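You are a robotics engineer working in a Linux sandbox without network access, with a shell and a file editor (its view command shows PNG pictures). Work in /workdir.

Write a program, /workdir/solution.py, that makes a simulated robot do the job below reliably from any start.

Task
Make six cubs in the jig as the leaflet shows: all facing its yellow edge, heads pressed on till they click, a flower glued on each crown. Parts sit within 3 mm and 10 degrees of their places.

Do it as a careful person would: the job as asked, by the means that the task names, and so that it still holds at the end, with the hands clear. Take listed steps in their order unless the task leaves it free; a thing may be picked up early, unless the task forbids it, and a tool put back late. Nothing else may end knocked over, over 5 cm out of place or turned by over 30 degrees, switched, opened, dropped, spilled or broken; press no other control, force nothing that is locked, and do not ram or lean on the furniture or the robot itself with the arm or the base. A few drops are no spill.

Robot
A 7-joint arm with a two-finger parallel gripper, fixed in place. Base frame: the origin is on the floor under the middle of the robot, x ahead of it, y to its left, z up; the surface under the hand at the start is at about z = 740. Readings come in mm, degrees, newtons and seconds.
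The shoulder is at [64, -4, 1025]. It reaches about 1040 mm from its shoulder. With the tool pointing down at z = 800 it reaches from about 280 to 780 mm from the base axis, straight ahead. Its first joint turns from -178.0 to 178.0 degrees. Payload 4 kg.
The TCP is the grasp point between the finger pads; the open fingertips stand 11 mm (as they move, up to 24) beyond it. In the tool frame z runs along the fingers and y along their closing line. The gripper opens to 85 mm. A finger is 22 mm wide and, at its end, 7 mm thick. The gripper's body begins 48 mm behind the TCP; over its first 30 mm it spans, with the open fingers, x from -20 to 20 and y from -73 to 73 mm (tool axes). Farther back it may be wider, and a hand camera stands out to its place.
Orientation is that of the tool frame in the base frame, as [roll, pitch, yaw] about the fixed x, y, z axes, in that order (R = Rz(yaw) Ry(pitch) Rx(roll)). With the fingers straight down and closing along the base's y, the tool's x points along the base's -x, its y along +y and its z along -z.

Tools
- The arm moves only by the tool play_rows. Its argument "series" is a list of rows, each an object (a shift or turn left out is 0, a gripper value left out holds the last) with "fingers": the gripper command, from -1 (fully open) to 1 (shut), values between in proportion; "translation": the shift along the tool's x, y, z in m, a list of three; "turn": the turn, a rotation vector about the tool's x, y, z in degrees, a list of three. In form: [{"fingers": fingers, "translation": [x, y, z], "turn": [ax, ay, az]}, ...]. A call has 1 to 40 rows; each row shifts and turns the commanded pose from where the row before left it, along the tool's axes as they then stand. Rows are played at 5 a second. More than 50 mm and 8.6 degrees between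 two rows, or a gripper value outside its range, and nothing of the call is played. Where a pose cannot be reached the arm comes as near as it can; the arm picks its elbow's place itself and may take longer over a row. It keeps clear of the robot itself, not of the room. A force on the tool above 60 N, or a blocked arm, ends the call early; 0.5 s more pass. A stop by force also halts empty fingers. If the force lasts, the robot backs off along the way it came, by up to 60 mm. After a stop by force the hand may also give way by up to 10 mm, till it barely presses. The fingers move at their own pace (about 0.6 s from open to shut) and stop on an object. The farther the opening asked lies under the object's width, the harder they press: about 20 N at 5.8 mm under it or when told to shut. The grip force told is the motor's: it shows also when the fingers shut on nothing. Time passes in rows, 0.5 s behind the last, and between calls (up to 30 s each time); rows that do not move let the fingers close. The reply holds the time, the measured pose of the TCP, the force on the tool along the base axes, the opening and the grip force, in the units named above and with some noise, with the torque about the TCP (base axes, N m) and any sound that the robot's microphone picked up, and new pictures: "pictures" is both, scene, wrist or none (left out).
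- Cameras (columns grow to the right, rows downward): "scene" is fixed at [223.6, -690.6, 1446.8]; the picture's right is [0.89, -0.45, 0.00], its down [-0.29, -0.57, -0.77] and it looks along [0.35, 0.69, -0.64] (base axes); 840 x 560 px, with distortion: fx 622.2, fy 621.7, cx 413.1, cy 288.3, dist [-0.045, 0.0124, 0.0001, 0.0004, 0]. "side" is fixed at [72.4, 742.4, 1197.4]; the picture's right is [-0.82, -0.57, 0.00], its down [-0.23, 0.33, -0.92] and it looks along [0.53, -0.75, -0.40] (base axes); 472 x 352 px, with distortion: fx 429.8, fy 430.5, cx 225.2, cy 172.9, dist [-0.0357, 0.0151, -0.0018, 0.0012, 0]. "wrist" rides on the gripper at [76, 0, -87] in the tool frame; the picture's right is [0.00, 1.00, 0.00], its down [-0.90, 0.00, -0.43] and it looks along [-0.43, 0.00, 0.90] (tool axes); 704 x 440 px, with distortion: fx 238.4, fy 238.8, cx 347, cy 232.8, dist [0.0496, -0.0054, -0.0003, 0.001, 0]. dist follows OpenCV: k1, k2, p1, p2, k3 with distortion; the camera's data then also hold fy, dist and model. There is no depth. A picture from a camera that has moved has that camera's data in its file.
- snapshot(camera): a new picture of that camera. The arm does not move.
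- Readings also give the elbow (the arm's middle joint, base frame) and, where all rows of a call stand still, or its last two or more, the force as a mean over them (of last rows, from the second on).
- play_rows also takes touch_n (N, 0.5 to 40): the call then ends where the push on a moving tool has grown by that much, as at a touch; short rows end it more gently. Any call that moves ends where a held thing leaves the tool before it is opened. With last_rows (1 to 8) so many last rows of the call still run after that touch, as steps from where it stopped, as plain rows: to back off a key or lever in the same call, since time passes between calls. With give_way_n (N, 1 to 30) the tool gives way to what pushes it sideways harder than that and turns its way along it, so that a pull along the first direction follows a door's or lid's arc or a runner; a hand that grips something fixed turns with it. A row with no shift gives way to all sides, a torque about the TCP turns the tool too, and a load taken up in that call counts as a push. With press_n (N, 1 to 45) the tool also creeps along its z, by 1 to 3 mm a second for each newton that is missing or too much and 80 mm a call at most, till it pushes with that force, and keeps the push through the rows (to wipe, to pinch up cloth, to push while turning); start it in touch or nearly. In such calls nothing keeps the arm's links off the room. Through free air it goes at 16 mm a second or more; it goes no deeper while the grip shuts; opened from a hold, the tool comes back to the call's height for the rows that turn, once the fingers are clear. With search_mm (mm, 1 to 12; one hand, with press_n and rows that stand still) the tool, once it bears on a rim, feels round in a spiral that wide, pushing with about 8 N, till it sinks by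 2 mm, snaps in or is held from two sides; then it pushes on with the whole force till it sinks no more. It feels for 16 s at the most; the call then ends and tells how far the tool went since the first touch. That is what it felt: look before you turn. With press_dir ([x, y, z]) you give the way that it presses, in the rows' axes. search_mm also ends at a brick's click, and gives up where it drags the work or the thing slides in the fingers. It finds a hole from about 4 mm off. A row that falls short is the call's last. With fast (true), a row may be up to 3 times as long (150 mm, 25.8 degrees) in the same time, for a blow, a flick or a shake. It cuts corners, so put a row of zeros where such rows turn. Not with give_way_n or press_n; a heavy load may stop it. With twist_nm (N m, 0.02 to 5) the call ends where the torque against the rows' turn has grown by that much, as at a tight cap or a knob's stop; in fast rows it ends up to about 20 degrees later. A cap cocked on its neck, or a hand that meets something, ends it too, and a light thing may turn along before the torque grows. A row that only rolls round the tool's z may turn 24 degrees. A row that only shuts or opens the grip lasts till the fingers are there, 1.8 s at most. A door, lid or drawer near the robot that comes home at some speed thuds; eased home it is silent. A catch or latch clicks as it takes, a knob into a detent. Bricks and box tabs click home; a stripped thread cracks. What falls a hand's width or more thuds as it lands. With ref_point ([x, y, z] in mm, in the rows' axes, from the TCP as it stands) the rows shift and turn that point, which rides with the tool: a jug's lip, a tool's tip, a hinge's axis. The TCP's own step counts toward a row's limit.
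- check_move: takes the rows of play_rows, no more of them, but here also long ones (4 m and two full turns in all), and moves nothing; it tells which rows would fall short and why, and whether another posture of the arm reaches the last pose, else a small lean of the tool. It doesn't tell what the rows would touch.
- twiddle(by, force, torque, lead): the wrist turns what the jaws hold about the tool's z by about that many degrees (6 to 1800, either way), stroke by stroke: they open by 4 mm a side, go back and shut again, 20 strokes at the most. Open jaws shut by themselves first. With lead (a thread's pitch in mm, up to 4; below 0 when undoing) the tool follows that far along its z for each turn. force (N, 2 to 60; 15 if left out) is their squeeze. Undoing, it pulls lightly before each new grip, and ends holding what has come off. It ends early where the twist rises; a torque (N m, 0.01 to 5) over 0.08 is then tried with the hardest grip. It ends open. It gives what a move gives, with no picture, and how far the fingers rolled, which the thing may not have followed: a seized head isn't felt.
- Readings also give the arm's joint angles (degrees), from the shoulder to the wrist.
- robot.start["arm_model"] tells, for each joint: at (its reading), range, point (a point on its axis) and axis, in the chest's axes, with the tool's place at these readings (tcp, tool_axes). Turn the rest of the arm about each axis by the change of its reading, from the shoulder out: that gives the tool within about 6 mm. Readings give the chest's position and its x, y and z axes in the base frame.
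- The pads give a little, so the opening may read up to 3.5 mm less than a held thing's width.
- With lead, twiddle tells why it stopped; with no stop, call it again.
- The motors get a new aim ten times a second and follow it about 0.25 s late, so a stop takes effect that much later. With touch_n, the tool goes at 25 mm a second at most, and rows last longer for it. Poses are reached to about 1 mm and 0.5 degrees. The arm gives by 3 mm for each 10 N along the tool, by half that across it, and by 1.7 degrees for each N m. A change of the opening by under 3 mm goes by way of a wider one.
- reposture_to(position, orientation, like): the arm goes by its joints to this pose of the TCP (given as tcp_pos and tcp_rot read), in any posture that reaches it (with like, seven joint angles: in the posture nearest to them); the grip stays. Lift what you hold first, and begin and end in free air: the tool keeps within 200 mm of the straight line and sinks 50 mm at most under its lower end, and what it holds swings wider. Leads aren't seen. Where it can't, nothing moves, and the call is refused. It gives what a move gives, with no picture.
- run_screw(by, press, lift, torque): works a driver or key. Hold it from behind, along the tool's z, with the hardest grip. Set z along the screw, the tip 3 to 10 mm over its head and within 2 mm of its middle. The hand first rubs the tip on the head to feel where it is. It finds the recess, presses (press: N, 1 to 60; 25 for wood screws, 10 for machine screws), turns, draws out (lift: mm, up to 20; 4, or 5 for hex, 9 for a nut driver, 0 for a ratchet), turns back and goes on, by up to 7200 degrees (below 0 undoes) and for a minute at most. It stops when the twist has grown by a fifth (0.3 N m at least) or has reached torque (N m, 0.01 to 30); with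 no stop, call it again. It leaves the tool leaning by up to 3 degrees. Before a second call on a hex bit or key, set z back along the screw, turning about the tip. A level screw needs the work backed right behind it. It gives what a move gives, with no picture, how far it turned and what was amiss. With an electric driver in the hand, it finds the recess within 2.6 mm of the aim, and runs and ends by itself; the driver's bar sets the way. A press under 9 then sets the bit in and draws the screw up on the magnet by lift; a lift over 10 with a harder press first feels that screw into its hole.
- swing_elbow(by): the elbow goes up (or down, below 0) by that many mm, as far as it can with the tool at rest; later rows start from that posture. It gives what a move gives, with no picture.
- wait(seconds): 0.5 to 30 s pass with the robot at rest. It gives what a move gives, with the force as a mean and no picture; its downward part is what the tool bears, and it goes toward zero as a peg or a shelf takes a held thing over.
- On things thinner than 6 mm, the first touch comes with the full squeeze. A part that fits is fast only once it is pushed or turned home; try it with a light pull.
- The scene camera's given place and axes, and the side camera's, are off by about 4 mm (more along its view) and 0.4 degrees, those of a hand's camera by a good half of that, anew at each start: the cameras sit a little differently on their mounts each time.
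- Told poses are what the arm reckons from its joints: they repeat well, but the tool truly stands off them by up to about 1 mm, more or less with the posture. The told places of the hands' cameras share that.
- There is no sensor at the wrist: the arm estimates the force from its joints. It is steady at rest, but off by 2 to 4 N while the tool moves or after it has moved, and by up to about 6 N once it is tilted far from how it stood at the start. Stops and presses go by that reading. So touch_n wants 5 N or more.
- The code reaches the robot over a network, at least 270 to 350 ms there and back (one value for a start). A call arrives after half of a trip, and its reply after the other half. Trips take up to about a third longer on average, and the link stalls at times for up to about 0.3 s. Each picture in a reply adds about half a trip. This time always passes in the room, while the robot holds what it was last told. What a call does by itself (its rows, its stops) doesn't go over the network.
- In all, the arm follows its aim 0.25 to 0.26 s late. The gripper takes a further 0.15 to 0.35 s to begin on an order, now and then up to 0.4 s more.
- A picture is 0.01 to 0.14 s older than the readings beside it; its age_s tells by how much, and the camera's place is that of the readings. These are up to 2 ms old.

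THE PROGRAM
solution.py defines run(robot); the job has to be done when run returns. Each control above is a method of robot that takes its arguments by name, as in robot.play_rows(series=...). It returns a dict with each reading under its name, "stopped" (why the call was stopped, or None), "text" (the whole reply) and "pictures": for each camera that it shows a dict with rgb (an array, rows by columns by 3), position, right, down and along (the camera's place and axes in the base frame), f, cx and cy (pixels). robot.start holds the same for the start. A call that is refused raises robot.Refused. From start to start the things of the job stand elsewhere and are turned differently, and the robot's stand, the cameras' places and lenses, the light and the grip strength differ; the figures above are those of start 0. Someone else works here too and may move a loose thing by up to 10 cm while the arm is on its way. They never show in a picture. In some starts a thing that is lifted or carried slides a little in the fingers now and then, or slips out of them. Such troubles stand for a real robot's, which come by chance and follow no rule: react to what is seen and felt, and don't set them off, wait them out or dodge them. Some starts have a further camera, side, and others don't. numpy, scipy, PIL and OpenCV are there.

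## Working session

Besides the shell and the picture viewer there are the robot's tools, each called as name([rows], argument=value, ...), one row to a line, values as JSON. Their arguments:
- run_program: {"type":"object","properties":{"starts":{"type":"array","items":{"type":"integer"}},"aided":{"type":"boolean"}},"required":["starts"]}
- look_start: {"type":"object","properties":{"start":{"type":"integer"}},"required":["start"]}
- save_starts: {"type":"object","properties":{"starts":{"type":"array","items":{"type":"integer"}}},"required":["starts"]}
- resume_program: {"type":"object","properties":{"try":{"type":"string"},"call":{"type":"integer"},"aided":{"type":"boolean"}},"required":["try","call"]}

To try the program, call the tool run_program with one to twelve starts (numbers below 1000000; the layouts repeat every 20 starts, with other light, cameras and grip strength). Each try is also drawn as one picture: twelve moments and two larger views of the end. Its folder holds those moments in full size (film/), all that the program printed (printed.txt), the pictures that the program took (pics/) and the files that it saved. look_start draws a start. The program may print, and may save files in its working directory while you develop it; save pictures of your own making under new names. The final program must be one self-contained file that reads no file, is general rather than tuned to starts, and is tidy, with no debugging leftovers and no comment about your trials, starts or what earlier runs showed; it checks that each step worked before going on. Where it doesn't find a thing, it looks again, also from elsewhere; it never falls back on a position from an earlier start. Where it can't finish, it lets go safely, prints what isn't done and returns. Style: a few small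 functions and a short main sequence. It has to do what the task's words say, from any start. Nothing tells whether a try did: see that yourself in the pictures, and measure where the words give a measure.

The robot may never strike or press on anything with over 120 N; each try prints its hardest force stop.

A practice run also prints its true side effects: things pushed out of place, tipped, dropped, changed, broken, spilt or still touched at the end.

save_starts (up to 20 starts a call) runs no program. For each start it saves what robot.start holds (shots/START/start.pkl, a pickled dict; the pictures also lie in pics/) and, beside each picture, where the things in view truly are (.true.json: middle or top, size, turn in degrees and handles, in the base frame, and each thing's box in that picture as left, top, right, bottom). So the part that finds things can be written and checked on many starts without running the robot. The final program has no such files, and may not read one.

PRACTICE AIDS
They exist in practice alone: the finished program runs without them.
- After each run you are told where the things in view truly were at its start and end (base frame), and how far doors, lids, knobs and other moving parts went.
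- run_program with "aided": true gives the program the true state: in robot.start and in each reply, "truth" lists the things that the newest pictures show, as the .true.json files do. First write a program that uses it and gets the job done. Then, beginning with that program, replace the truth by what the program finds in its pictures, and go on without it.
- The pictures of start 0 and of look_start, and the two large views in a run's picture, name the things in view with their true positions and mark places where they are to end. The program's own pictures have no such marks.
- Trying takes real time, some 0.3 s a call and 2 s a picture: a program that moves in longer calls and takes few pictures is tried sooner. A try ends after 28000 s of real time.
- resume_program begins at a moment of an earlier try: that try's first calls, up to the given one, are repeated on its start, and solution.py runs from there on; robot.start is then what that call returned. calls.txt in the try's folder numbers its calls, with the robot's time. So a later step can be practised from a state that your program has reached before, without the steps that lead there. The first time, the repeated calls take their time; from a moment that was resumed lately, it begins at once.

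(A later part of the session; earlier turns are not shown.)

```bash
cd /workdir/dev; wc -l sol.py; sed -n 1,420p sol.py
```

```text
1015 sol.py
"""Makes six cubs in the jig: the bodies, then the heads, then a glued flower on each crown.

Lengths are in mm and angles in degrees. A part's own frame has x toward its face and z up.
"""
from collections import namedtuple

import cv2
import numpy as np
from scipy import ndimage
from scipy.optimize import least_squares
from scipy.spatial import cKDTree
from scipy.spatial.transform import Rotation

TABLE = 740.0                       # nominal; a touch refines it
SHOULDER = np.array([60, 0, 1025])
UPPER_ARM, FOREARM, WRIST = 420.8, 314.3, 309.5     # the last from the wrist's middle to the TCP
CAMERA = np.array([76, 0, -87])
TRAVEL = 930                        # TCP height at which the hand clears the glue stand
HOVER = 55                          # the hand looks from this far back before it grips
BOARD, FRAMES = 14, 19.5            # over the table: the jig's board, the middle of its blue frames
POCKETS = np.array([[x, y, 0] for x in (31.1, -31.1) for y in (64, 0, -64)])
NECK, CROWN = 37, 14.4              # from the board up to a head's middle, from there up to its crown
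NOZZLE = np.array([0, 0, -78.4])    # from where the bottle is gripped
HOLD = 7.5                          # seconds; the leaflet asks for 6
FRESH = 38                          # seconds for which a dab is wet enough to go for a flower
TILTS = np.arange(-36, 61)          # what the hand can take on close over the table
UP = np.array([0, 0, 1.0])


class Setback(Exception):
    """A step did not work out; it may be tried again."""


# ---------------------------------------------------------------- geometry

def wrap(angle, period=360):
    return (angle + period / 2) % period - period / 2


def ramp(value, low, high):
    return np.clip((value - low) / (high - low), 0, 1)


def about_z(yaw):
    return Rotation.from_rotvec(np.multiply.outer(yaw, UP), degrees=True)


def pointing(yaw, tilt=0):
    """The tool pointing down with its camera toward yaw, and its fingers swung that way by tilt."""
    return Rotation.from_euler("xyz", np.stack(np.broadcast_arrays(180, -tilt, yaw), axis=-1), degrees=True)


def bearing(place):
    return np.degrees(np.arctan2(place[1], place[0]))


def apart(a, b):
    return np.linalg.norm(np.subtract(a, b)[..., :2], axis=-1)


def off_vertical(direction):
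    return np.degrees(np.arccos(np.clip(direction[..., 2], -1, 1)))


def each_of(*choices):
    """All combinations of the choices, as one flat array for each."""
    return (values.ravel() for values in np.meshgrid(*choices))


def placed(points, places, turns):
    """The same points in each of many poses."""
    return points @ turns.as_matrix().transpose(0, 2, 1) + places[:, None]


def level_grid(centre, reach, step):
    """Points of a level patch round centre; rows run along x, columns along y."""
    x, y = np.meshgrid(*[np.arange(-r, r + step / 2, step) for r in np.broadcast_to(reach, 2)], indexing="ij")
    return np.dstack([x, y, 0 * x]) + centre


class Pose(namedtuple("Pose", "place turn")):
    def apply(self, points):
        return self.turn.apply(points) + self.place

    def __mul__(self, other):
        return Pose(self.apply(other.place), self.turn * other.turn)

    def inverse(self):
        return Pose(-self.turn.inv().apply(self.place), self.turn.inv())

    def nudged(self, by):
        return Pose(self.place + by[:3], Rotation.from_rotvec(by[3:], degrees=True) * self.turn)

    def raised(self, by):
        return Pose(self.place + by * UP, self.turn)

    def backed(self, by):
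        return Pose(self.apply(-by * UP), self.turn)

    @property
    def yaw(self):
        return bearing(self.turn.apply([1, 0, 0]))

    @property
    def lean(self):
        return off_vertical(self.turn.apply(UP))


# ---------------------------------------------------------------- shapes: lists of convex pieces with their colours

def lump(centre, radii, roundness=1.0):
    """Points on an ellipsoid; with less roundness it tends to an upright cylinder."""
    around, up = np.radians(np.mgrid[0:360:15, -84:85:14]).reshape(2, -1)
    ring, height = np.cos(up) ** roundness, np.sign(up) * abs(np.sin(up)) ** roundness
    return np.c_[ring * np.cos(around), ring * np.sin(around), height] * radii + centre


def pair(centre, radii):
    return [(lump(np.multiply(centre, [1, side, 1]), radii), "cream") for side in (1, -1)]


def box(centre, half):
    return np.mgrid[-1:2:2, -1:2:2, -1:2:2].reshape(3, -1).T * half + centre


def rings(*levels):
    """Points on a stack of level ellipses, each given by its height and two radii."""
    return np.vstack([lump([0, 0, z], [x, y, 0], 0) for z, x, y in levels])


# rise: height of the part's middle; core, span: radii that its colour fills and stays within, seen from above;
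# opening: of the fingers round it; tips: their height over its middle; width: what they then read.
Kind = namedtuple("Kind", "name colour symmetry rise core span opening tips width shape")
Part = namedtuple("Part", "kind pose view share")
BODY = Kind("body", "cub", 360, 15, 8, 16, 24, 7.5, 8.8, [
    (lump([0, 0, -6], [9.3, 12.3, 8.3], 0.7), "green"), (lump([0, 0, 1.7], [9.4, 11.6, 3.2], 0.6), "cream"),
    (lump([0, 0, 10.5], 4.5, 0.3), "cream"), (lump([-9.2, 0, -10.2], 2.8), "cream"),
    *pair([1.3, 12.6, -1], [3.9, 3.7, 5.6]), *pair([8.3, 7.1, -11.6], [4.7, 4.1, 3.4])])
HEAD = Kind("head", "cub", 360, 14, 15, 23, 51, -8, 34.8, [
    (lump([0, 0, -0.7], [16.4, 19.9, 15.8], 0.9), "cream"), (lump([14.7, 0, -4.2], [3.6, 6.9, 4.6]), "cream"),
    *pair([0, 16.6, 9.1], [3, 3.6, 4.6])])
FLOWER = Kind("flower", "purple", 72, 4, 7, 12, 30, -4, 19.5, [(lump([0, 0, -1], [5, 5, 2]), "purple")] + [
    (lump(about_z(yaw).apply([-5.7, 0, 0]), [4.3, 4.3, 2.6], 0.3), "purple") for yaw in range(0, 360, 72)])
SHIRT, HIPS = rings((-11.3, 8.8, 11.6), (-5, 9.5, 12.4), (1.5, 9, 11.4)), rings((-15, 7.6, 10.2), (-11.5, 8.7, 11.5))
TOPPLED = {"body": BODY._replace(opening=48, tips=-7, width=17, shape=[(SHIRT, "green"), (HIPS, "cream")] + BODY.shape[1:]),
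           "head": HEAD._replace(opening=56, tips=-10, width=28, shape=HEAD.shape + [(rings((-14, 5, 6.5)), "dark")]),
           "flower": FLOWER._replace(opening=32, width=6)}
BOTTLE = Kind("bottle", "grey", 360, 103, 0, 0, 60, -10, 36, [
    (rings((18, 7.9, 15.2), (14, 9.7, 16.7), (-8, 11.5, 19.2), (-25, 10.2, 18), (-37, 8.4, 12.8), (-47, 5.7, 6.7)), "grey"),
    (rings((-47, 6.5, 6.5), (-55, 6.5, 6.5)), "grey"), (rings((-56, 3.6, 3.6), (NOZZLE[2], 1, 1)), "grey"),
    (box([-10, 0, 4.5], [0, 10.5, 3]), "red"), (lump([-10, 0, -12], [0, 8.6, 6.4]), "red")])
STAND = [(box([0, 0, 6.2], [30.7, 41.5, 6.2]), "dark"), (box([-24, 0, 12.5], [5.6, 17, 0]), "white"),
         (box([0, 0, 71.5], [14.6, 22.9, 14.3]), "cream"), (box([0, 0, 40], [14.7, 23.8, 29]), "dark"),
         (rings((121, 7.9, 15.2), (117, 9.7, 16.7), (95, 11.5, 19.2), (86, 10, 18)), "grey")]


def surface(kind):
    return np.vstack([points for points, _ in kind.shape])


def fingertip(width):
    """How far the fingertips stand beyond the TCP."""
    return np.interp(width, [0, 35, 60, 85], [24, 23.5, 19, 11])


# ---------------------------------------------------------------- pictures

class View:
    """A wrist picture, free of distortion, with the place of its camera."""

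    def __init__(self, reply, tint, mount):
        picture = reply["pictures"]["wrist"]
        self.focal = np.array([picture["f"], picture["fy"]])
        self.middle = np.array([picture["cx"], picture["cy"]])
        lens = np.vstack([np.c_[np.diag(self.focal), self.middle], UP])
        self.rgb = cv2.undistort(picture["rgb"], lens, np.array(picture["dist"])).astype(np.float32)
        axes = np.column_stack([picture[name] for name in ("right", "down", "along")])
        self.told = Pose(np.array(picture["position"]), Rotation.from_matrix(axes))
        self.tint = tint
        self.set_mount(mount)
        self.clear = (self.past_the_gripper(reply) & self.rgb.any(axis=2)).astype(np.float32)

    def set_mount(self, mount):
        """Correct the told place by how the camera is shifted and turned on its mount."""
        self.origin = self.told.apply(mount[:3])
        self.axes = (self.told.turn * Rotation.from_rotvec(mount[3:], degrees=True)).as_matrix()

    def past_the_gripper(self, reply):
        tool = Rotation.from_euler("xyz", reply["tcp_rot"], degrees=True).as_matrix()
        flat = (np.dstack(np.meshgrid(*map(np.arange, self.rgb.shape[1::-1]))) - self.middle) / self.focal
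        rays = np.dstack([flat, np.ones(flat.shape[:2])]) @ (self.axes.T @ tool)
        eye = (self.origin - reply["tcp_pos"]) @ tool
        near, far = (eye + rays * (x - eye[0]) / np.minimum(rays[..., :1], -1e-3) for x in (12, -12))
        back, gap = fingertip(reply["width"]) + 1.5 - near[..., 2], reply["width"] / 2 - 1
        finger = (back > 0) & (abs(far[..., 1]) > gap) & (abs(near[..., 1]) < gap + 14 + 0.45 * back)
        return ~finger & (near[..., 2] > -40)

    def project(self, points):
        seen = (points - self.origin) @ self.axes
        return seen[..., :2] / np.maximum(seen[..., 2:], 1) * self.focal + self.middle

    def sample(self, image, grid):
        return pick(image, self.project(grid))

    def chroma(self):
        """Redness and blueness against green, less the camera's colour cast."""
        red, green, blue = np.log(cv2.GaussianBlur(self.rgb, (0, 0), 0.6) + 4).transpose(2, 0, 1)
        return red - green - self.tint[0], blue - green - self.tint[1]

    def colour(self, name):
        """How much each pixel has of a colour, from 0 to 1."""
        red, blue = self.chroma()
        burnt = ramp(self.rgb[..., 1], 235, 253)
        if name == "cub":
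            warm = np.maximum(ramp(red - blue, 0.04, 0.11), ramp(self.rgb[..., 0], 243, 252))
            fur = warm * ramp(red, 0.08 * burnt - 0.13, -0.02) * ramp(red - blue, 0.42, 0.3) * ramp(blue, 0.15, 0.05)
            shirt = ramp(red, -0.4, -0.55) * ramp(blue, -0.1, -0.2)
            share = np.maximum(fur, shirt)
        elif name == "green":
            share = ramp(red - 0.06 * burnt, -0.07, -0.12) * ramp(blue, -0.03, -0.08) * ramp(red, -0.5, -0.4)
        elif name == "purple":
            share = ramp(blue, 0.1, 0.4) * ramp(red, 0, 0.1)
        elif name == "blue":
            share = ramp(blue - red, 0, 0.6) * ramp(blue, 0, 0.15)
        elif name == "yellow":
            share = ramp(blue, -0.45, -0.6)
        else:
            usual = np.median(self.rgb[..., 1][self.clear > 0])
            share = ramp(self.rgb[..., 1] / usual, 0.8, 0.65) * ramp(abs(red) + abs(blue), 0.3, 0.2)
        return (share * self.clear).astype(np.float32)


def pick(image, pixels):
    return cv2.remap(image, pixels.astype(np.float32), None, cv2.INTER_LINEAR)


def colour_cast(views):
    """The camera's colour cast, from the green of the table."""
    grid = level_grid([600, 0, TABLE], (200, 400), 4)
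    chroma = np.vstack([view.sample(np.dstack(view.chroma()), grid)[view.sample(view.clear, grid) == 1] for view in views])
    mat = abs(chroma - np.median(chroma, axis=0)).max(axis=1) < 0.08
    return np.median(chroma[mat], axis=0) + [0.215, 0.17]


def seen_anywhere(views, colour, grid):
    return np.max([view.sample(view.colour(colour), grid) for view in views], axis=0)


def seen_on_average(views, colour, grid):
    shares = sum(view.sample(view.colour(colour), grid) for view in views)
    return shares / (sum(view.sample(view.clear, grid) for view in views) + 0.01)


def ring_mean(image, inner, outer):
    radius = np.hypot(*np.mgrid[-int(outer):int(outer) + 1, -int(outer):int(outer) + 1])
    ring = ((inner <= radius) & (radius <= outer)).astype(np.float32)
    return cv2.filter2D(image, -1, ring / ring.sum())


def patches(views, colour, core, span, centre, reach):
    """Where the views agree on a round patch of a colour at the height of centre, the plainest first."""
    grid = level_grid(centre, reach, 2)
    total = weight = 0
    for view in views:
        share, clear = view.sample(view.colour(colour), grid), view.sample(view.clear, grid)
        steep = (view.origin[2] - centre[2]) / np.linalg.norm(grid - view.origin, axis=2)
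        trust = ramp(ring_mean(clear, 0, core / 2 + 2), 0.8, 1) * steep ** 3
        total += trust * (ring_mean(share, core / 6, core / 2) - 1.5 * ring_mean(share, span / 2, span / 2 + 2))
        weight += trust
    score = total / (weight + 0.01)
    peaks = (score == ndimage.maximum_filter(score, span | 1)) & (score > 0.3)
    return list(grid[peaks][np.argsort(-score[peaks])])


def outline(shape, pose, view):
    """The visible edge of a shape: points in the shape's own frame, and their outward normals in the picture."""
    flat = [view.project(pose.apply(points)).astype(np.float32) for points, _ in shape]
    hulls = [cv2.convexHull(pixels, returnPoints=False).ravel() for pixels in flat]
    depth = [np.linalg.norm(pose.apply(points.mean(axis=0)) - view.origin) for points, _ in shape]
    edge = []
    for i, (points, colour) in enumerate(shape):
        ring = np.r_[hulls[i], hulls[i][0]]
        length = np.r_[0, np.cumsum(np.linalg.norm(np.diff(flat[i][ring], axis=0), axis=1))]
        marks = np.linspace(0, length[-1], int(np.clip(length[-1] / 1.5, 8, 200)), endpoint=False)
        rim = np.column_stack([np.interp(marks, length, column) for column in np.c_[points, flat[i]][ring].T])
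        normals = (np.roll(rim[:, 3:], -1, axis=0) - np.roll(rim[:, 3:], 1, axis=0)) @ [[0, -1], [1, 0]]
        normals /= np.linalg.norm(normals, axis=1, keepdims=True) + 1e-9
        seen = np.ones(len(rim), bool)
        for j, (_, other) in enumerate(shape):
            if j != i and (other == colour or depth[j] < depth[i]):
                hull = flat[j][hulls[j]]
                seen &= [cv2.pointPolygonTest(hull, spot, False) < 0 for spot in rim[:, 3:] + normals]
        edge.append(np.c_[rim[:, :3], normals][seen])
    return np.hsplit(np.vstack(edge), [3])


def nearest_edges(view, pixels, normals, reach):
    """For each outline point: how far along its normal the colour changes most, and how plainly (0 to 1)."""
    steps = np.linspace(-reach, reach, 41)
    spots = pixels + np.multiply.outer(steps, normals)
    change = pick(view.rgb, spots - 0.8 * normals) - pick(view.rgb, spots + 0.8 * normals)
    size = np.square(change @ [[1, 0, 0], [-1, -0.7, 0.3], [0, 0.7, 0]]).sum(axis=-1)
    profile = np.log1p(size / 40) * pick(view.clear, spots + 2 * normals)
    return steps[profile.argmax(axis=0)], ramp(profile.max(axis=0), 0.5, 1.8)


def fit(shape, views, start, doubt, reaches=(5, 3.5, 2.5, 2, 1.5)):
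    """Move a shape till its outline lies on the pictures' edges; doubt is how far off it may be along and about x, y, z.

    Gives the pose, and the share of the outline that lies on an edge (its harmonic mean over the views)."""
    shift, prior = np.zeros(6), np.square(doubt) ** -1.0
    for reach in reaches:
        pose, rows, in_sight = start.nudged(shift), [], []
        for view in views:
            points, normals = outline(shape, pose, view)
            pixels = view.project(pose.apply(points))
            moved = [view.project(start.nudged(shift + axis).apply(points)) - pixels for axis in np.eye(6) / 100]
            rows.append(np.column_stack([*(moved * normals).sum(axis=2) * 100, *nearest_edges(view, pixels, normals, reach)]))
            in_sight.append(max(pick(view.clear, (pixels + 2 * normals)[None]).sum(), len(pixels) / 3))
        table, step = np.vstack(rows), np.zeros(6)
        slopes, gaps, plain = table[:, :6], table[:, 6], table[:, 7]
        for width in (reach, reach / 2, reach / 3):
            weights = plain / (1 + ((gaps - slopes @ step) / width) ** 2) ** 2
            step = np.linalg.solve(slopes.T * weights @ slopes + np.diag(prior), slopes.T @ (weights * gaps) - prior * shift)
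        shift += step
    on_edges = np.add.reduceat(weights, np.cumsum([0] + [len(row) for row in rows[:-1]]))
    return start.nudged(shift), 1 / np.mean(in_sight / (on_edges + 0.01))


def best_fit(shape, views, starts, doubt, **options):
    return max((fit(shape, views, start, doubt, **options) for start in starts), key=lambda result: result[1])


def mottle(view, pose, height, radius):
    """How unevenly bright a disc across a part's axis is, in per cent."""
    disc = level_grid([0, 0, height], radius, 0.5)
    disc = disc[apart(disc, 0) <= radius]
    light = np.log(view.sample(cv2.GaussianBlur(view.rgb.mean(axis=2), (0, 0), 0.5), pose.apply(disc)[None])[0] + 4)
    return 100 * np.std(light - disc @ np.linalg.lstsq(disc, light, rcond=None)[0])


def standing(kind, place, view):
    """The part that stands upright at a place, or None. Turned over, a head shows its socket and a flower is plain."""
    starts = [Pose(place, about_z(yaw)) for yaw in range(0, kind.symmetry, 24)]
    pose, share = best_fit(kind.shape, [view], starts, [5, 5, 0.3, 0.01, 0.01, 20], reaches=(8, 5, 3.5, 2.5, 2, 1.5))
    if kind is HEAD:
        upright = share > 0.57 and mottle(view, pose, CROWN, 10) < 10
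    else:
        upright = share > 0.44 and (kind is BODY or mottle(view, pose, 2, 5.5) > 1.9)
    return Part(kind, pose, view, share) if upright else None


def lying(kind, foot, views):
    """The part that rests on a spot in whatever way, or None."""
    rests = [(0, 0), (0, 180)] + [(side, lean) for side in range(0, 360, 90) for lean in (75, 110, 140)]
    turns = [Rotation.from_euler("zyz", [*rest, yaw], degrees=True) for rest in rests for yaw in range(0, 360, 24)]
    starts = [Pose(foot - turn.apply(surface(kind))[:, 2].min() * UP, turn) for turn in turns]
    pose, share = best_fit(TOPPLED[kind.name].shape, views, starts, [4, 4, 3, 12, 12, 20], reaches=(9, 6, 4, 2.5, 1.5))
    if kind is FLOWER:
        facing = [pose.turn.apply(UP) @ (view.origin - pose.place) / np.linalg.norm(view.origin - pose.place) for view in views[1:]]
        best = np.argmax(np.abs(facing))
        if (mottle(views[1 + best], pose, 2 * np.sign(facing[best]), 5) > 3.2) != (facing[best] > 0):
            pose = Pose(pose.place, pose.turn * pointing(0))
    if share < 0.2:
        return None
    if pose.lean < 10:
        return Part(kind, Pose(pose.place, about_z(pose.yaw)), views[0], share)
    return Part(TOPPLED[kind.name], pose, views[0], share)


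def find_jig(views, table):
    """The middle of the six blue frames, turned so that x points to the yellow edge; None if they are not seen."""
    grid, patch = level_grid([600, 0, table + FRAMES], (350, 500), 2), level_grid([0, 0, 0], 110, 2)
    blue, best, jig = seen_anywhere(views, "blue", grid), 0.3, None
    for yaw in range(-88, 92, 4):
        spots = patch @ about_z(yaw).as_matrix()
        frames = abs(abs(spots[:, :, None] - POCKETS).max(axis=3).min(axis=2) - 15) < 4
        pattern = (frames / frames.sum() - ~frames / (~frames).sum()).astype(np.float32)
        _, score, _, (column, row) = cv2.minMaxLoc(cv2.matchTemplate(blue, pattern, cv2.TM_CCORR))
        if score > best:
            best, jig = score, Pose(grid[row + len(patch) // 2, column + len(patch) // 2], about_z(yaw))
    if jig is None:
        return None
    sides = [jig.apply(level_grid([x, 0, -5], (6, 80), 2).reshape(-1, 3))[None] for x in (60, -60)]
    front, back = (seen_anywhere(views, "yellow", side).mean() for side in sides)
    return Pose(jig.place, about_z(jig.yaw + 180 * (back > front)))


def calibrate(views, jig):
    """Fit the camera's mount and the jig's pose to the blue frames as seen from several sides."""
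    sights = []
    for view in views:
        blue = view.colour("blue")
        for pocket in POCKETS:
            spot = jig.apply(pocket)
            for _ in range(3):
                grid = level_grid(spot, 27, 0.5)
                share = view.sample(blue, grid) + 1e-6
                spot = np.tensordot(share, grid, 2) / share.sum()
            if view.sample(view.clear, grid).mean() > 0.97 and share.mean() > 0.08:
                sights.append((view, pocket, view.project(spot)))

    def moved(guess):
        return jig.nudged([*guess[6:8], 0, 0, 0, guess[8]])

    def misfit(guess):
        for each in views:
            each.set_mount(guess[:6])
        errors = [each.project(moved(guess).apply(frame)) - pixel for each, frame, pixel in sights]
        return np.r_[np.ravel(errors) / 0.4, guess[:6] / [2, 2, 4, 0.25, 0.25, 0.25]]

    result = least_squares(misfit, np.zeros(9), loss="soft_l1")
    if len(sights) < 12 or np.median(abs(result.fun)) > 3:
        raise Setback("the jig's frames are not seen plainly")
    return result.x[:6], moved(result.x)


# ---------------------------------------------------------------- the arm

class Arm:
```

```bash
cd /workdir/dev; sed -n 420,800p sol.py
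```

```text
class Arm:
    def __init__(self, robot):
        self.robot, self.reply = robot, robot.start
        self.aim = self.pose        # the commanded pose, from which rows count

    @property
    def pose(self):
        return Pose(np.array(self.reply["tcp_pos"]), Rotation.from_euler("xyz", self.reply["tcp_rot"], degrees=True))

    @property
    def width(self):
        return self.reply["width"]

    def call(self, control, aim, **arguments):
        try:
            self.reply = control(**arguments)
        except self.robot.Refused as refusal:
            raise Setback(f"the arm refused a move: {refusal}") from None
        short = any(name.startswith("out of reach") for name in self.reply)
        self.aim = self.pose if short or self.reply["stopped"] else aim
        if self.reply["stopped"] and "touch_n" not in arguments:
            raise Setback(self.reply["stopped"])
        if short and np.linalg.norm(aim.place - self.pose.place) > 3:
            raise Setback("a place is out of the arm's reach")

    def coordinates(self, pose):
        """Place and angles of a pose, with the yaw counted the way that the last joint can go."""
        roll, pitch, yaw = (pose.turn * pointing(0)).as_euler("xyz", degrees=True)
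        twist = wrap(yaw - bearing(pose.place))
        if abs(twist) > 130:
            twist = wrap(twist - self.reply["joint angles"][6]) + self.reply["joint angles"][6]
        return np.r_[pose.place, roll, pitch, bearing(pose.place) + twist]

    def path(self, goals, step):
        """Poses on straight lines through the goals, from the commanded pose on."""
        poses = [self.aim]
        for goal in goals:
            start, end = self.coordinates(poses[-1]), self.coordinates(goal)
            count = max(np.linalg.norm(end[:3] - start[:3]) / step, np.linalg.norm(end[3:] - start[3:]) / 8)
            poses += [Pose(point[:3], Rotation.from_euler("xyz", point[3:], degrees=True) * pointing(0))
                      for point in np.linspace(start, end, int(count) + 2)[1:]]
        return poses

    def move(self, *goals, width=None, step=45, rest=0, **options):
        """Go through the goals, then stand for so many rows."""
        poses = self.path(goals, step)
        poses += poses[-1:] * rest
        rows = [{"translation": (shift / 1000).tolist(), "turn": turn.as_rotvec(degrees=True).tolist()}
                for shift, turn in (before.inverse() * after for before, after in zip(poses, poses[1:]))]
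        if width is not None:
            rows[0]["fingers"] = 1 - width / 42.5
        while len(rows) > 40:
            self.call(self.robot.play_rows, poses[30], series=rows[:30])
            rows, poses = rows[30:], poses[30:]
        self.call(self.robot.play_rows, poses[-1], series=rows, **options)

    def travel(self, goal, height=TRAVEL, **options):
        """Go to a pose by way of a height that clears what is on the table."""
        if apart(self.aim.place, goal.place) < 25 and (self.aim.turn.inv() * goal.turn).magnitude() < 0.3:
            return self.move(goal, **options)
        self.move(aloft(self.aim, height), aloft(goal, height), goal, **options)

    def feel(self, goal, force=6, step=10):
        """Go toward a pose till the tool touches something; gives how far above it the tool ended."""
        self.move(goal, step=step, touch_n=force)
        return self.pose.place[2] - goal.place[2]

    def close_in(self, goal, before):
        """Go to a pose just before a goal; gives the goal, moved against the amount by which the arm strays sideways."""
        self.move(before)
        return Pose(goal.place + (before.place - self.pose.place) * [1, 1, 0], goal.turn)

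    def press(self, goal, force):
        """From a touch, bear down at a pose with about that force."""
        for _ in range(3):
            missing = force - self.reply["wrist_force"][2]
            if missing > 1.5:
                self.move(goal.raised(self.aim.place[2] - goal.place[2] - missing / 1.8))

    def grip(self, width):
        self.call(self.robot.play_rows, self.aim, series=[{"fingers": 1 - width / 42.5}])

    def wait(self, seconds):
        self.call(self.robot.wait, self.aim, seconds=seconds)

    def reposture(self, pose, elbow=0):
        """Go to a pose by the joints, with the elbow swung sideways by that angle."""
        base = bearing(pose.place) + elbow / 3
        twist = wrap(pose.yaw - base) if not elbow else -158 * np.sign(elbow)
        self.call(self.robot.reposture_to, pose, position=pose.place.tolist(),
                  orientation=pose.turn.as_euler("xyz", degrees=True).tolist(),
                  like=[float(angle) for angle in (base, 35, elbow, 70, -elbow, 70, twist)])

    def straighten(self):
        """Get back to the plain posture if the elbow has sunk, or the wrist is flipped or near its stop."""
        _, _, elbow, _, roll, bend, twist = self.reply["joint angles"]
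        if abs(elbow) > 65 or abs(roll) > 100 or bend < 0 or abs(twist) > 140:
            self.travel(Pose(inboard(self.aim.place).place, self.aim.turn))
            self.reposture(inboard(self.aim.place))


def aloft(pose, height=TRAVEL):
    return pose.raised(max(height - pose.place[2], 0))


def inboard(place):
    """A tool pose high up in free air, on the way to a place."""
    return Pose(np.r_[place[:2] * np.clip(apart(place, 0), 420, 600) / apart(place, 0), 990], pointing(bearing(place)))


def stretch(place, turn):
    """How far a tool pose lies outside of what the arm reaches with ease: too far, too near, or with a straight wrist."""
    along = turn.apply(UP)
    wrist = place - WRIST * along - SHOULDER
    span, out = np.linalg.norm(wrist, axis=-1), apart(wrist, 0)
    cosine = np.clip((span ** 2 + FOREARM ** 2 - UPPER_ARM ** 2) / (2 * span * FOREARM), -1, 1)
    slope = np.arctan2(wrist[..., 2], out) - np.arccos(cosine)
    bend = (along * wrist)[..., :2].sum(axis=-1) / out * np.sin(slope) - along[..., 2] * np.cos(slope)
    return np.maximum(np.maximum(span - 712, 275 - span), np.maximum(20 - 100 * bend, 0))


def over(spot, height):
    """A tool pose that puts the camera above a spot, looking down on it."""
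    for tilt in range(10, 41, 5):
        turn = pointing(bearing(spot), tilt)
        place = np.array([*spot[:2], height]) - turn.apply(CAMERA)
        if not stretch(place, turn):
            return Pose(place, turn)
    out = np.clip(np.hypot(*place[:2]), 380, 850) / np.hypot(*place[:2])
    return Pose(place * [out, out, 1], pointing(bearing(spot), 10 if out > 1 else 40))


# ---------------------------------------------------------------- choosing a grip

def finger_points(kind):
    """Points on the ends of the open fingers and on the way that they close, in the tool's frame."""
    inner, outer, tip = kind.width / 2 + 2, kind.opening / 2 + 7.5, fingertip(kind.opening)
    return np.array([[x, side * y, tip - back] for x in np.linspace(-11, 11, 7) for side in (1, -1)
                     for back, wider in ((0, 0), (6, 0), (12, 7), (24, 11)) for y in np.linspace(inner, outer + wider, 4)])


def hand_spheres(kind):
    """Centres and radii of spheres that cover the hand behind its fingertips; the first four are on the fingers."""
    half = kind.opening / 2
    sides = [[0, side * y, z, r] for y, z, r in ((half + 6, 8, 12), (half + 18, -18, 17), (46, -55, 26)) for side in (1, -1)]
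    return np.array(sides + [[0, 0, -75, 42], [0, 0, -125, 46], [0, 0, -180, 50], [76, 0, -95, 32]])


def clearance(obstacles, spheres, places, turns):
    """For each of many tool poses: the least distance from the hand's spheres to the obstacles."""
    return (obstacles.query(placed(spheres[:, :3], places, turns), distance_upper_bound=75)[0] - spheres[:, 3]).min(axis=1)


def low_obstacles(part, floor):
    """Round a part: maps of the distance to rims and the like, and to other parts, each with the height that they reach."""
    view, grid = part.view, level_grid([*part.pose.place[:2], floor + 10], 80, 1)
    own = np.zeros(view.clear.shape, np.float32)
    for points, _ in part.kind.shape:
        cv2.fillConvexPoly(own, cv2.convexHull(view.project(part.pose.apply(points)).round().astype(np.int32)), 1)
    own = ndimage.binary_dilation(view.sample(own, grid) > 0.3, iterations=3)
    around = ndimage.binary_dilation(own, iterations=5) & ~own
    bare = view.sample(view.colour("green"), grid) > 0.5
    if bare[around].mean() < 0.3:
        light = view.sample(view.rgb[..., 1], grid)
        bare = ndimage.binary_opening(own | (light > 0.85 * np.median(light[around])), iterations=4)
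    taken = ndimage.binary_opening(~bare & ~own & (view.sample(view.clear, grid) > 0.5))
    parts = ndimage.binary_opening(taken & (view.sample(view.colour("cub"), grid) > 0.5), iterations=3)
    for mask, height in ((taken, 17), (parts, 38)):
        mask[0, 0] = True
        yield (ndimage.distance_transform_edt(~mask) - ndimage.distance_transform_edt(mask)).astype(np.float32), floor + height


def awkwardness(bench, kind, places, turns):
    """For each of many tool poses: a cost for being near things, hard to reach, or like one that has failed."""
    spheres, back = hand_spheres(kind), places - HOVER * turns.apply(UP)
    room = np.minimum(*(clearance(bench.tall, spheres, tcp, turns) for tcp in (places, back))) / 2 - 3
    room = np.minimum(room, clearance(bench.low, spheres[4:], places, turns))
    yaw = bearing(turns.apply([1, 0, 0]).T)
    twist = abs(wrap(yaw - bearing(places.T)))
    reach = stretch(places, turns) + stretch(back * [1, 1, 0] + TRAVEL * UP, turns)
    cost = np.maximum(4 - room, 0) ** 2 + (twist / 80) ** 2 + 1e4 * (twist > 128) + 100 * reach
    for other in bench.failed:
        cost += 30 * (apart(places, other.place) < 12) * (abs(wrap(yaw - other.yaw, 180)) < 15)
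    return cost


def choose_grip(bench, part):
    """The best tool pose round a part, and whether the part can go to the jig as it is then held."""
    kind, place = part.kind, part.pose.place
    angle, tilt, slide = each_of(np.arange(0, 360, 6), [0, 8, 16, 23, 30, 36, 45, 52, 60, -10, -20, -28, -36], [0, -3, 3, -6, 6, -8, 8])
    turn, slope = pointing(part.pose.yaw + angle, tilt), np.radians(abs(tilt))
    tips = place + about_z(part.pose.yaw + angle).apply([1, 0, 0]) * slide[:, None] + np.outer(kind.tips + 11 * np.sin(slope), UP)
    tcp = tips - fingertip(kind.width) * turn.apply(UP)
    shallow = (11 * np.cos(slope) - slide * np.sign(tilt)) * np.tan(slope)
    fingers, room = placed(finger_points(kind), tcp, turn), np.full(len(tcp), 99.0)
    for distance, top in low_obstacles(part, bench.floor(place)):
        free = pick(distance, np.clip(fingers[..., 1::-1] - place[1::-1] + 80, 0, 160))
        room = np.minimum(room, np.where(fingers[..., 2] < top, free, 99).min(axis=1))
    up_in_hand = turn.inv().apply(part.pose.turn.apply(UP))
    lean_left = off_vertical(placed(up_in_hand, np.zeros((len(TILTS), 3)), pointing(0, TILTS))).min(axis=0)
    suits = {"body": abs(wrap(bench.jig.yaw + angle)) < 115, "head": angle % 180 == 90, "flower": angle % 36 == 18}[kind.name]
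    direct = suits & (tilt == 0) & (abs(slide) <= 3) & (part.pose.lean < 10)
    cost = (awkwardness(bench, kind, tcp, turn) + np.maximum(4 - room, 0) ** 2 + 8 * ~direct + 0.1 * abs(tilt) + 0.4 * lean_left
            + 0.06 * slide ** 2 + (0.2 if kind.tips < -5 else 1.5) * shallow ** 2 + 4 * (kind.name == "flower") * ~suits)
    best = cost.argmin()
    return Pose(tcp[best], turn[best]), direct[best] and (room[best] > 2 or kind is not FLOWER)


def choose_release(bench):
    """The tool pose that puts the held part on a clear spot, as upright as can be, or else fit to be turned further."""
    kind, held = bench.held
    number, twist, tilt = each_of(range(len(bench.clearings)), [0, -45, 45, -70, 70, -90, 90, -110, 110], TILTS)
    spot = np.array(bench.clearings)[number]
    turn = pointing(bearing(spot.T) + twist, tilt)
    lowest = placed(held.apply(surface(kind)), 0 * spot, turn)[..., 2].min(axis=1)
    tcp = spot - turn.apply(held.place) * [1, 1, 0] - np.outer(lowest, UP)
    up = turn.apply(held.turn.apply(UP))
    outward = abs((up * spot)[:, :2].sum(axis=1)) / apart(spot, 0)
    best = (awkwardness(bench, kind, tcp, turn) + off_vertical(up) + 20 * outward + number).argmin()
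    return Pose(tcp[best], turn[best])


# ---------------------------------------------------------------- the work

class Bench:
    """The arm at its table, with what it has found out there."""

    def __init__(self, robot):
        self.arm = Arm(robot)
        self.tint, self.mount, self.table = (0, 0), np.zeros(6), TABLE
        self.jig = self.stand = self.leaflet = self.clearings = self.tall = self.low = None
        self.views, self.surveys = [], 0
        self.spots, self.failed = {}, []
        self.held = None            # the kind and the pose in the tool's frame of what the fingers hold
        self.built = {}             # (kind's name, pocket's number): the part
        self.dabbed = {}            # pocket's number: the time of its last dab

    def look(self, pose=None, **options):
        if pose is None:
            self.arm.move(rest=1, pictures="wrist")
        else:
            self.arm.travel(pose, rest=2, pictures="wrist", **options)
        return View(self.arm.reply, self.tint, self.mount)

    # -- finding things

    def survey(self):
        """Look over the whole table, each time from other places than the time before."""
        self.surveys += 1
        lanes = ((430, 0), (620, 20)) if self.surveys % 2 else ((380, 0), (640, 28))
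        stops = [-420, -140, 140, 420] if self.surveys % 2 else [-450, -225, 0, 225, 450]
        self.arm.straighten()
        self.views = [self.look(Pose(np.array([x, side * y, 1000.0]), pointing(0, tilt)), width=85)
                      for (x, tilt), side in zip(lanes, (1, -1)) for y in stops]
        self.spots = {}

    def map_table(self):
        """From the last survey: the table with the low things on it, clear spots near the jig, and the leaflet."""
        grid = level_grid([600, 0, self.table], (400, 600), 4)
        green = seen_on_average(self.views, "green", grid)
        regions, _ = ndimage.label(green > 0.7)
        room = 4 * ndimage.distance_transform_edt(regions == np.bincount(regions[regions > 0]).argmax())
        merit = (abs(apart(grid, 0) - 520) < 110) * (np.minimum(room, 75) - apart(grid, self.jig.place) / 20 + 99)
        self.low, self.clearings = cKDTree((grid + np.multiply.outer(room == 0, 28 * UP)).reshape(-1, 3)), []
        for _ in range(3):
            self.clearings.append(grid.reshape(-1, 3)[merit.argmax()])
            merit *= apart(grid, self.clearings[-1]) > 70
        behind = (apart(grid, self.jig.apply([-400, 0, 0])) < 280) & (grid[..., 0] > self.jig.place[0] + 200)
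        leaflet = ndimage.binary_opening((green < 0.1) & behind, np.ones((12, 40)))
        foot = grid[leaflet & (np.cumsum(leaflet, axis=0) == 1)]
        self.leaflet = np.vstack([grid[leaflet] + 15 * UP] + [foot + [0.45 * z, 0, z] for z in range(0, 260, 8)])
        self.map_tall()

    def map_tall(self):
        """Points on all that the hand has to keep clear of."""
        points = [self.leaflet, self.jig.place] + [part.pose.apply(surface(part.kind)) for part in self.built.values()]
        if self.stand:
            points += [self.stand.apply(level_grid([0, 0, z], (15, 24), 6).reshape(-1, 3)) for z in range(10, 125, 8)]
        self.tall = cKDTree(np.vstack(points))

    def get_bearings(self):
        """Find the jig, feel the table's height, calibrate the camera and find the glue."""
        self.arm.reposture(Pose(np.array([430, -300, 1000.0]), pointing(0)))
        self.tint = (0, 0)
        self.survey()
        self.tint = colour_cast(self.views)
        for view in self.views:
            view.tint = self.tint
        self.jig = find_jig(self.views, self.table)
        if self.jig is None:
            raise Setback("the jig is not in sight")
        self.map_table()
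        touch = Pose(self.clearings[0] + fingertip(0) * UP, pointing(0))
        self.arm.travel(touch.raised(20), width=0)
        miss = self.arm.feel(touch.raised(-12)) - 12
        if abs(miss) > 10:
            raise Setback("the table is not felt where it is seen")
        self.table, self.jig = self.table + miss, self.jig.raised(miss)
        close = [self.look(Pose(self.jig.place + pointing(yaw).apply([-20, 0, -height]), pointing(yaw)), width=85)
                 for yaw, height in ((-90, 75), (0, 90), (90, 75))]
        self.mount, self.jig = calibrate(self.views + close, self.jig)
        self.find_stand()
        self.map_table()

    def find_stand(self):
        for spot in patches(self.views, "dark", 30, 55, np.array([650, 0, self.table + 12]), (280, 520))[:4]:
            view = self.look(over(spot - [90, 0, 0], self.table + 330), width=85)
            starts = [Pose(spot + [x, 0, -12], about_z(yaw)) for yaw in range(-45, 46, 15) for x in (-7, 7)]
            pose, share = best_fit(STAND, [view], starts, [9, 9, 0.5, 0.01, 0.01, 15], reaches=(9, 7, 5, 3, 2, 1.5))
            if share > 0.22:
                self.stand = pose
                return
        raise Setback("the glue is not in sight")

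    def floor(self, spot):
        """The height of what a part rests on at a spot."""
        return self.table + BOARD * (abs(self.jig.inverse().apply(spot)[:2]) < [72, 107]).all()

    def loose_spots(self, kind, views, centre, reach):
        """Spots on the floor where the views show something like a part that is not yet built in."""
        spots = patches(views, kind.colour, kind.core, kind.span, np.r_[centre[:2], self.floor(centre) + 2 + kind.rise], reach)
        return [np.r_[spot[:2], self.floor(spot) + 2] for spot in spots if self.tall.query(spot)[0] > 8 and apart(spot, 0) < 1000
                and all(apart(spot, part.pose.place) > 20 for part in self.built.values())]

    def examine(self, kind, spot):
        """Look down on a spot; gives the part of that kind at or near it, or None."""
        for _ in range(2):
            view = self.look(over(spot, self.table + 270), width=85)
            near = self.loose_spots(kind, [view], spot, 130)
            if not near:
                return None
            spot, aimed = min(near, key=lambda other: apart(other, spot)), spot
            if apart(spot, aimed) < 30:
                break
        return standing(kind, spot + kind.rise * UP, view) or lying(kind, spot, [view] + self.look_round(spot))

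    def look_round(self, spot):
        """Two slanting views of a spot, as far apart as the arm can take them."""
        twist, tilt = each_of(np.arange(-100, 101, 20), [-10, 0, 10, 20, 30])
        turns = pointing(bearing(spot) + twist, tilt)
        places = spot + 15 * UP - 85 * turns.apply(UP)
        cost = awkwardness(self, BOTTLE, places, turns) + 0.1 * tilt
        return [self.look(Pose(places[best], turns[best])) for best in ((cost + side * twist / 15).argmin() for side in (1, -1))]

    def find(self, kind):
        """A loose part of a kind, from the spots that the survey shows; a new survey when these run out."""
        self.arm.straighten()
        for _ in range(3):
            if not self.views:
                self.survey()
                self.map_table()
            if kind.name not in self.spots:
                left = sum(name == kind.name for name, _ in self.missing())
                self.spots[kind.name] = self.loose_spots(kind, self.views, np.array([580, 700, 0]) * [1, 0, 0], (380, 660))[:left + 2]
            spots = self.spots[kind.name]
            while spots:
                if part := self.examine(kind, spots[0]):
                    spots[:] = [part.pose.place] + [spot for spot in spots[1:] if apart(spot, part.pose.place) > 15]
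                    return part
                spots.pop(0)
            self.views = []
        raise Setback(f"no loose {kind.name} is in sight")

    # -- handling parts

    def take(self, part, hand):
        """Look again from close by, grip the part and lift it. A flower is so flat that the fingers feel for the floor."""
        kind, arm = part.kind, self.arm
        view = self.look(hand.backed(HOVER), width=kind.opening)
        pose, share = fit(kind.shape, [part.view, view], part.pose, [2, 2, 3, 0.01, 0.01, 5])
        if share < 0.25:
            raise Setback(f"the {kind.name} is no longer where it was")
        hand = pose * part.pose.inverse() * hand
        arm.move(hand.backed(32))
        arm.feel(hand.backed(-7 * (kind is FLOWER)))
        early = arm.pose.place[2] - hand.place[2]
        if early > 3.5:
            self.failed.append(hand)
            raise Setback(f"something is in the way round the {kind.name}")
        if kind is FLOWER:
            pose = pose.raised(early)
```

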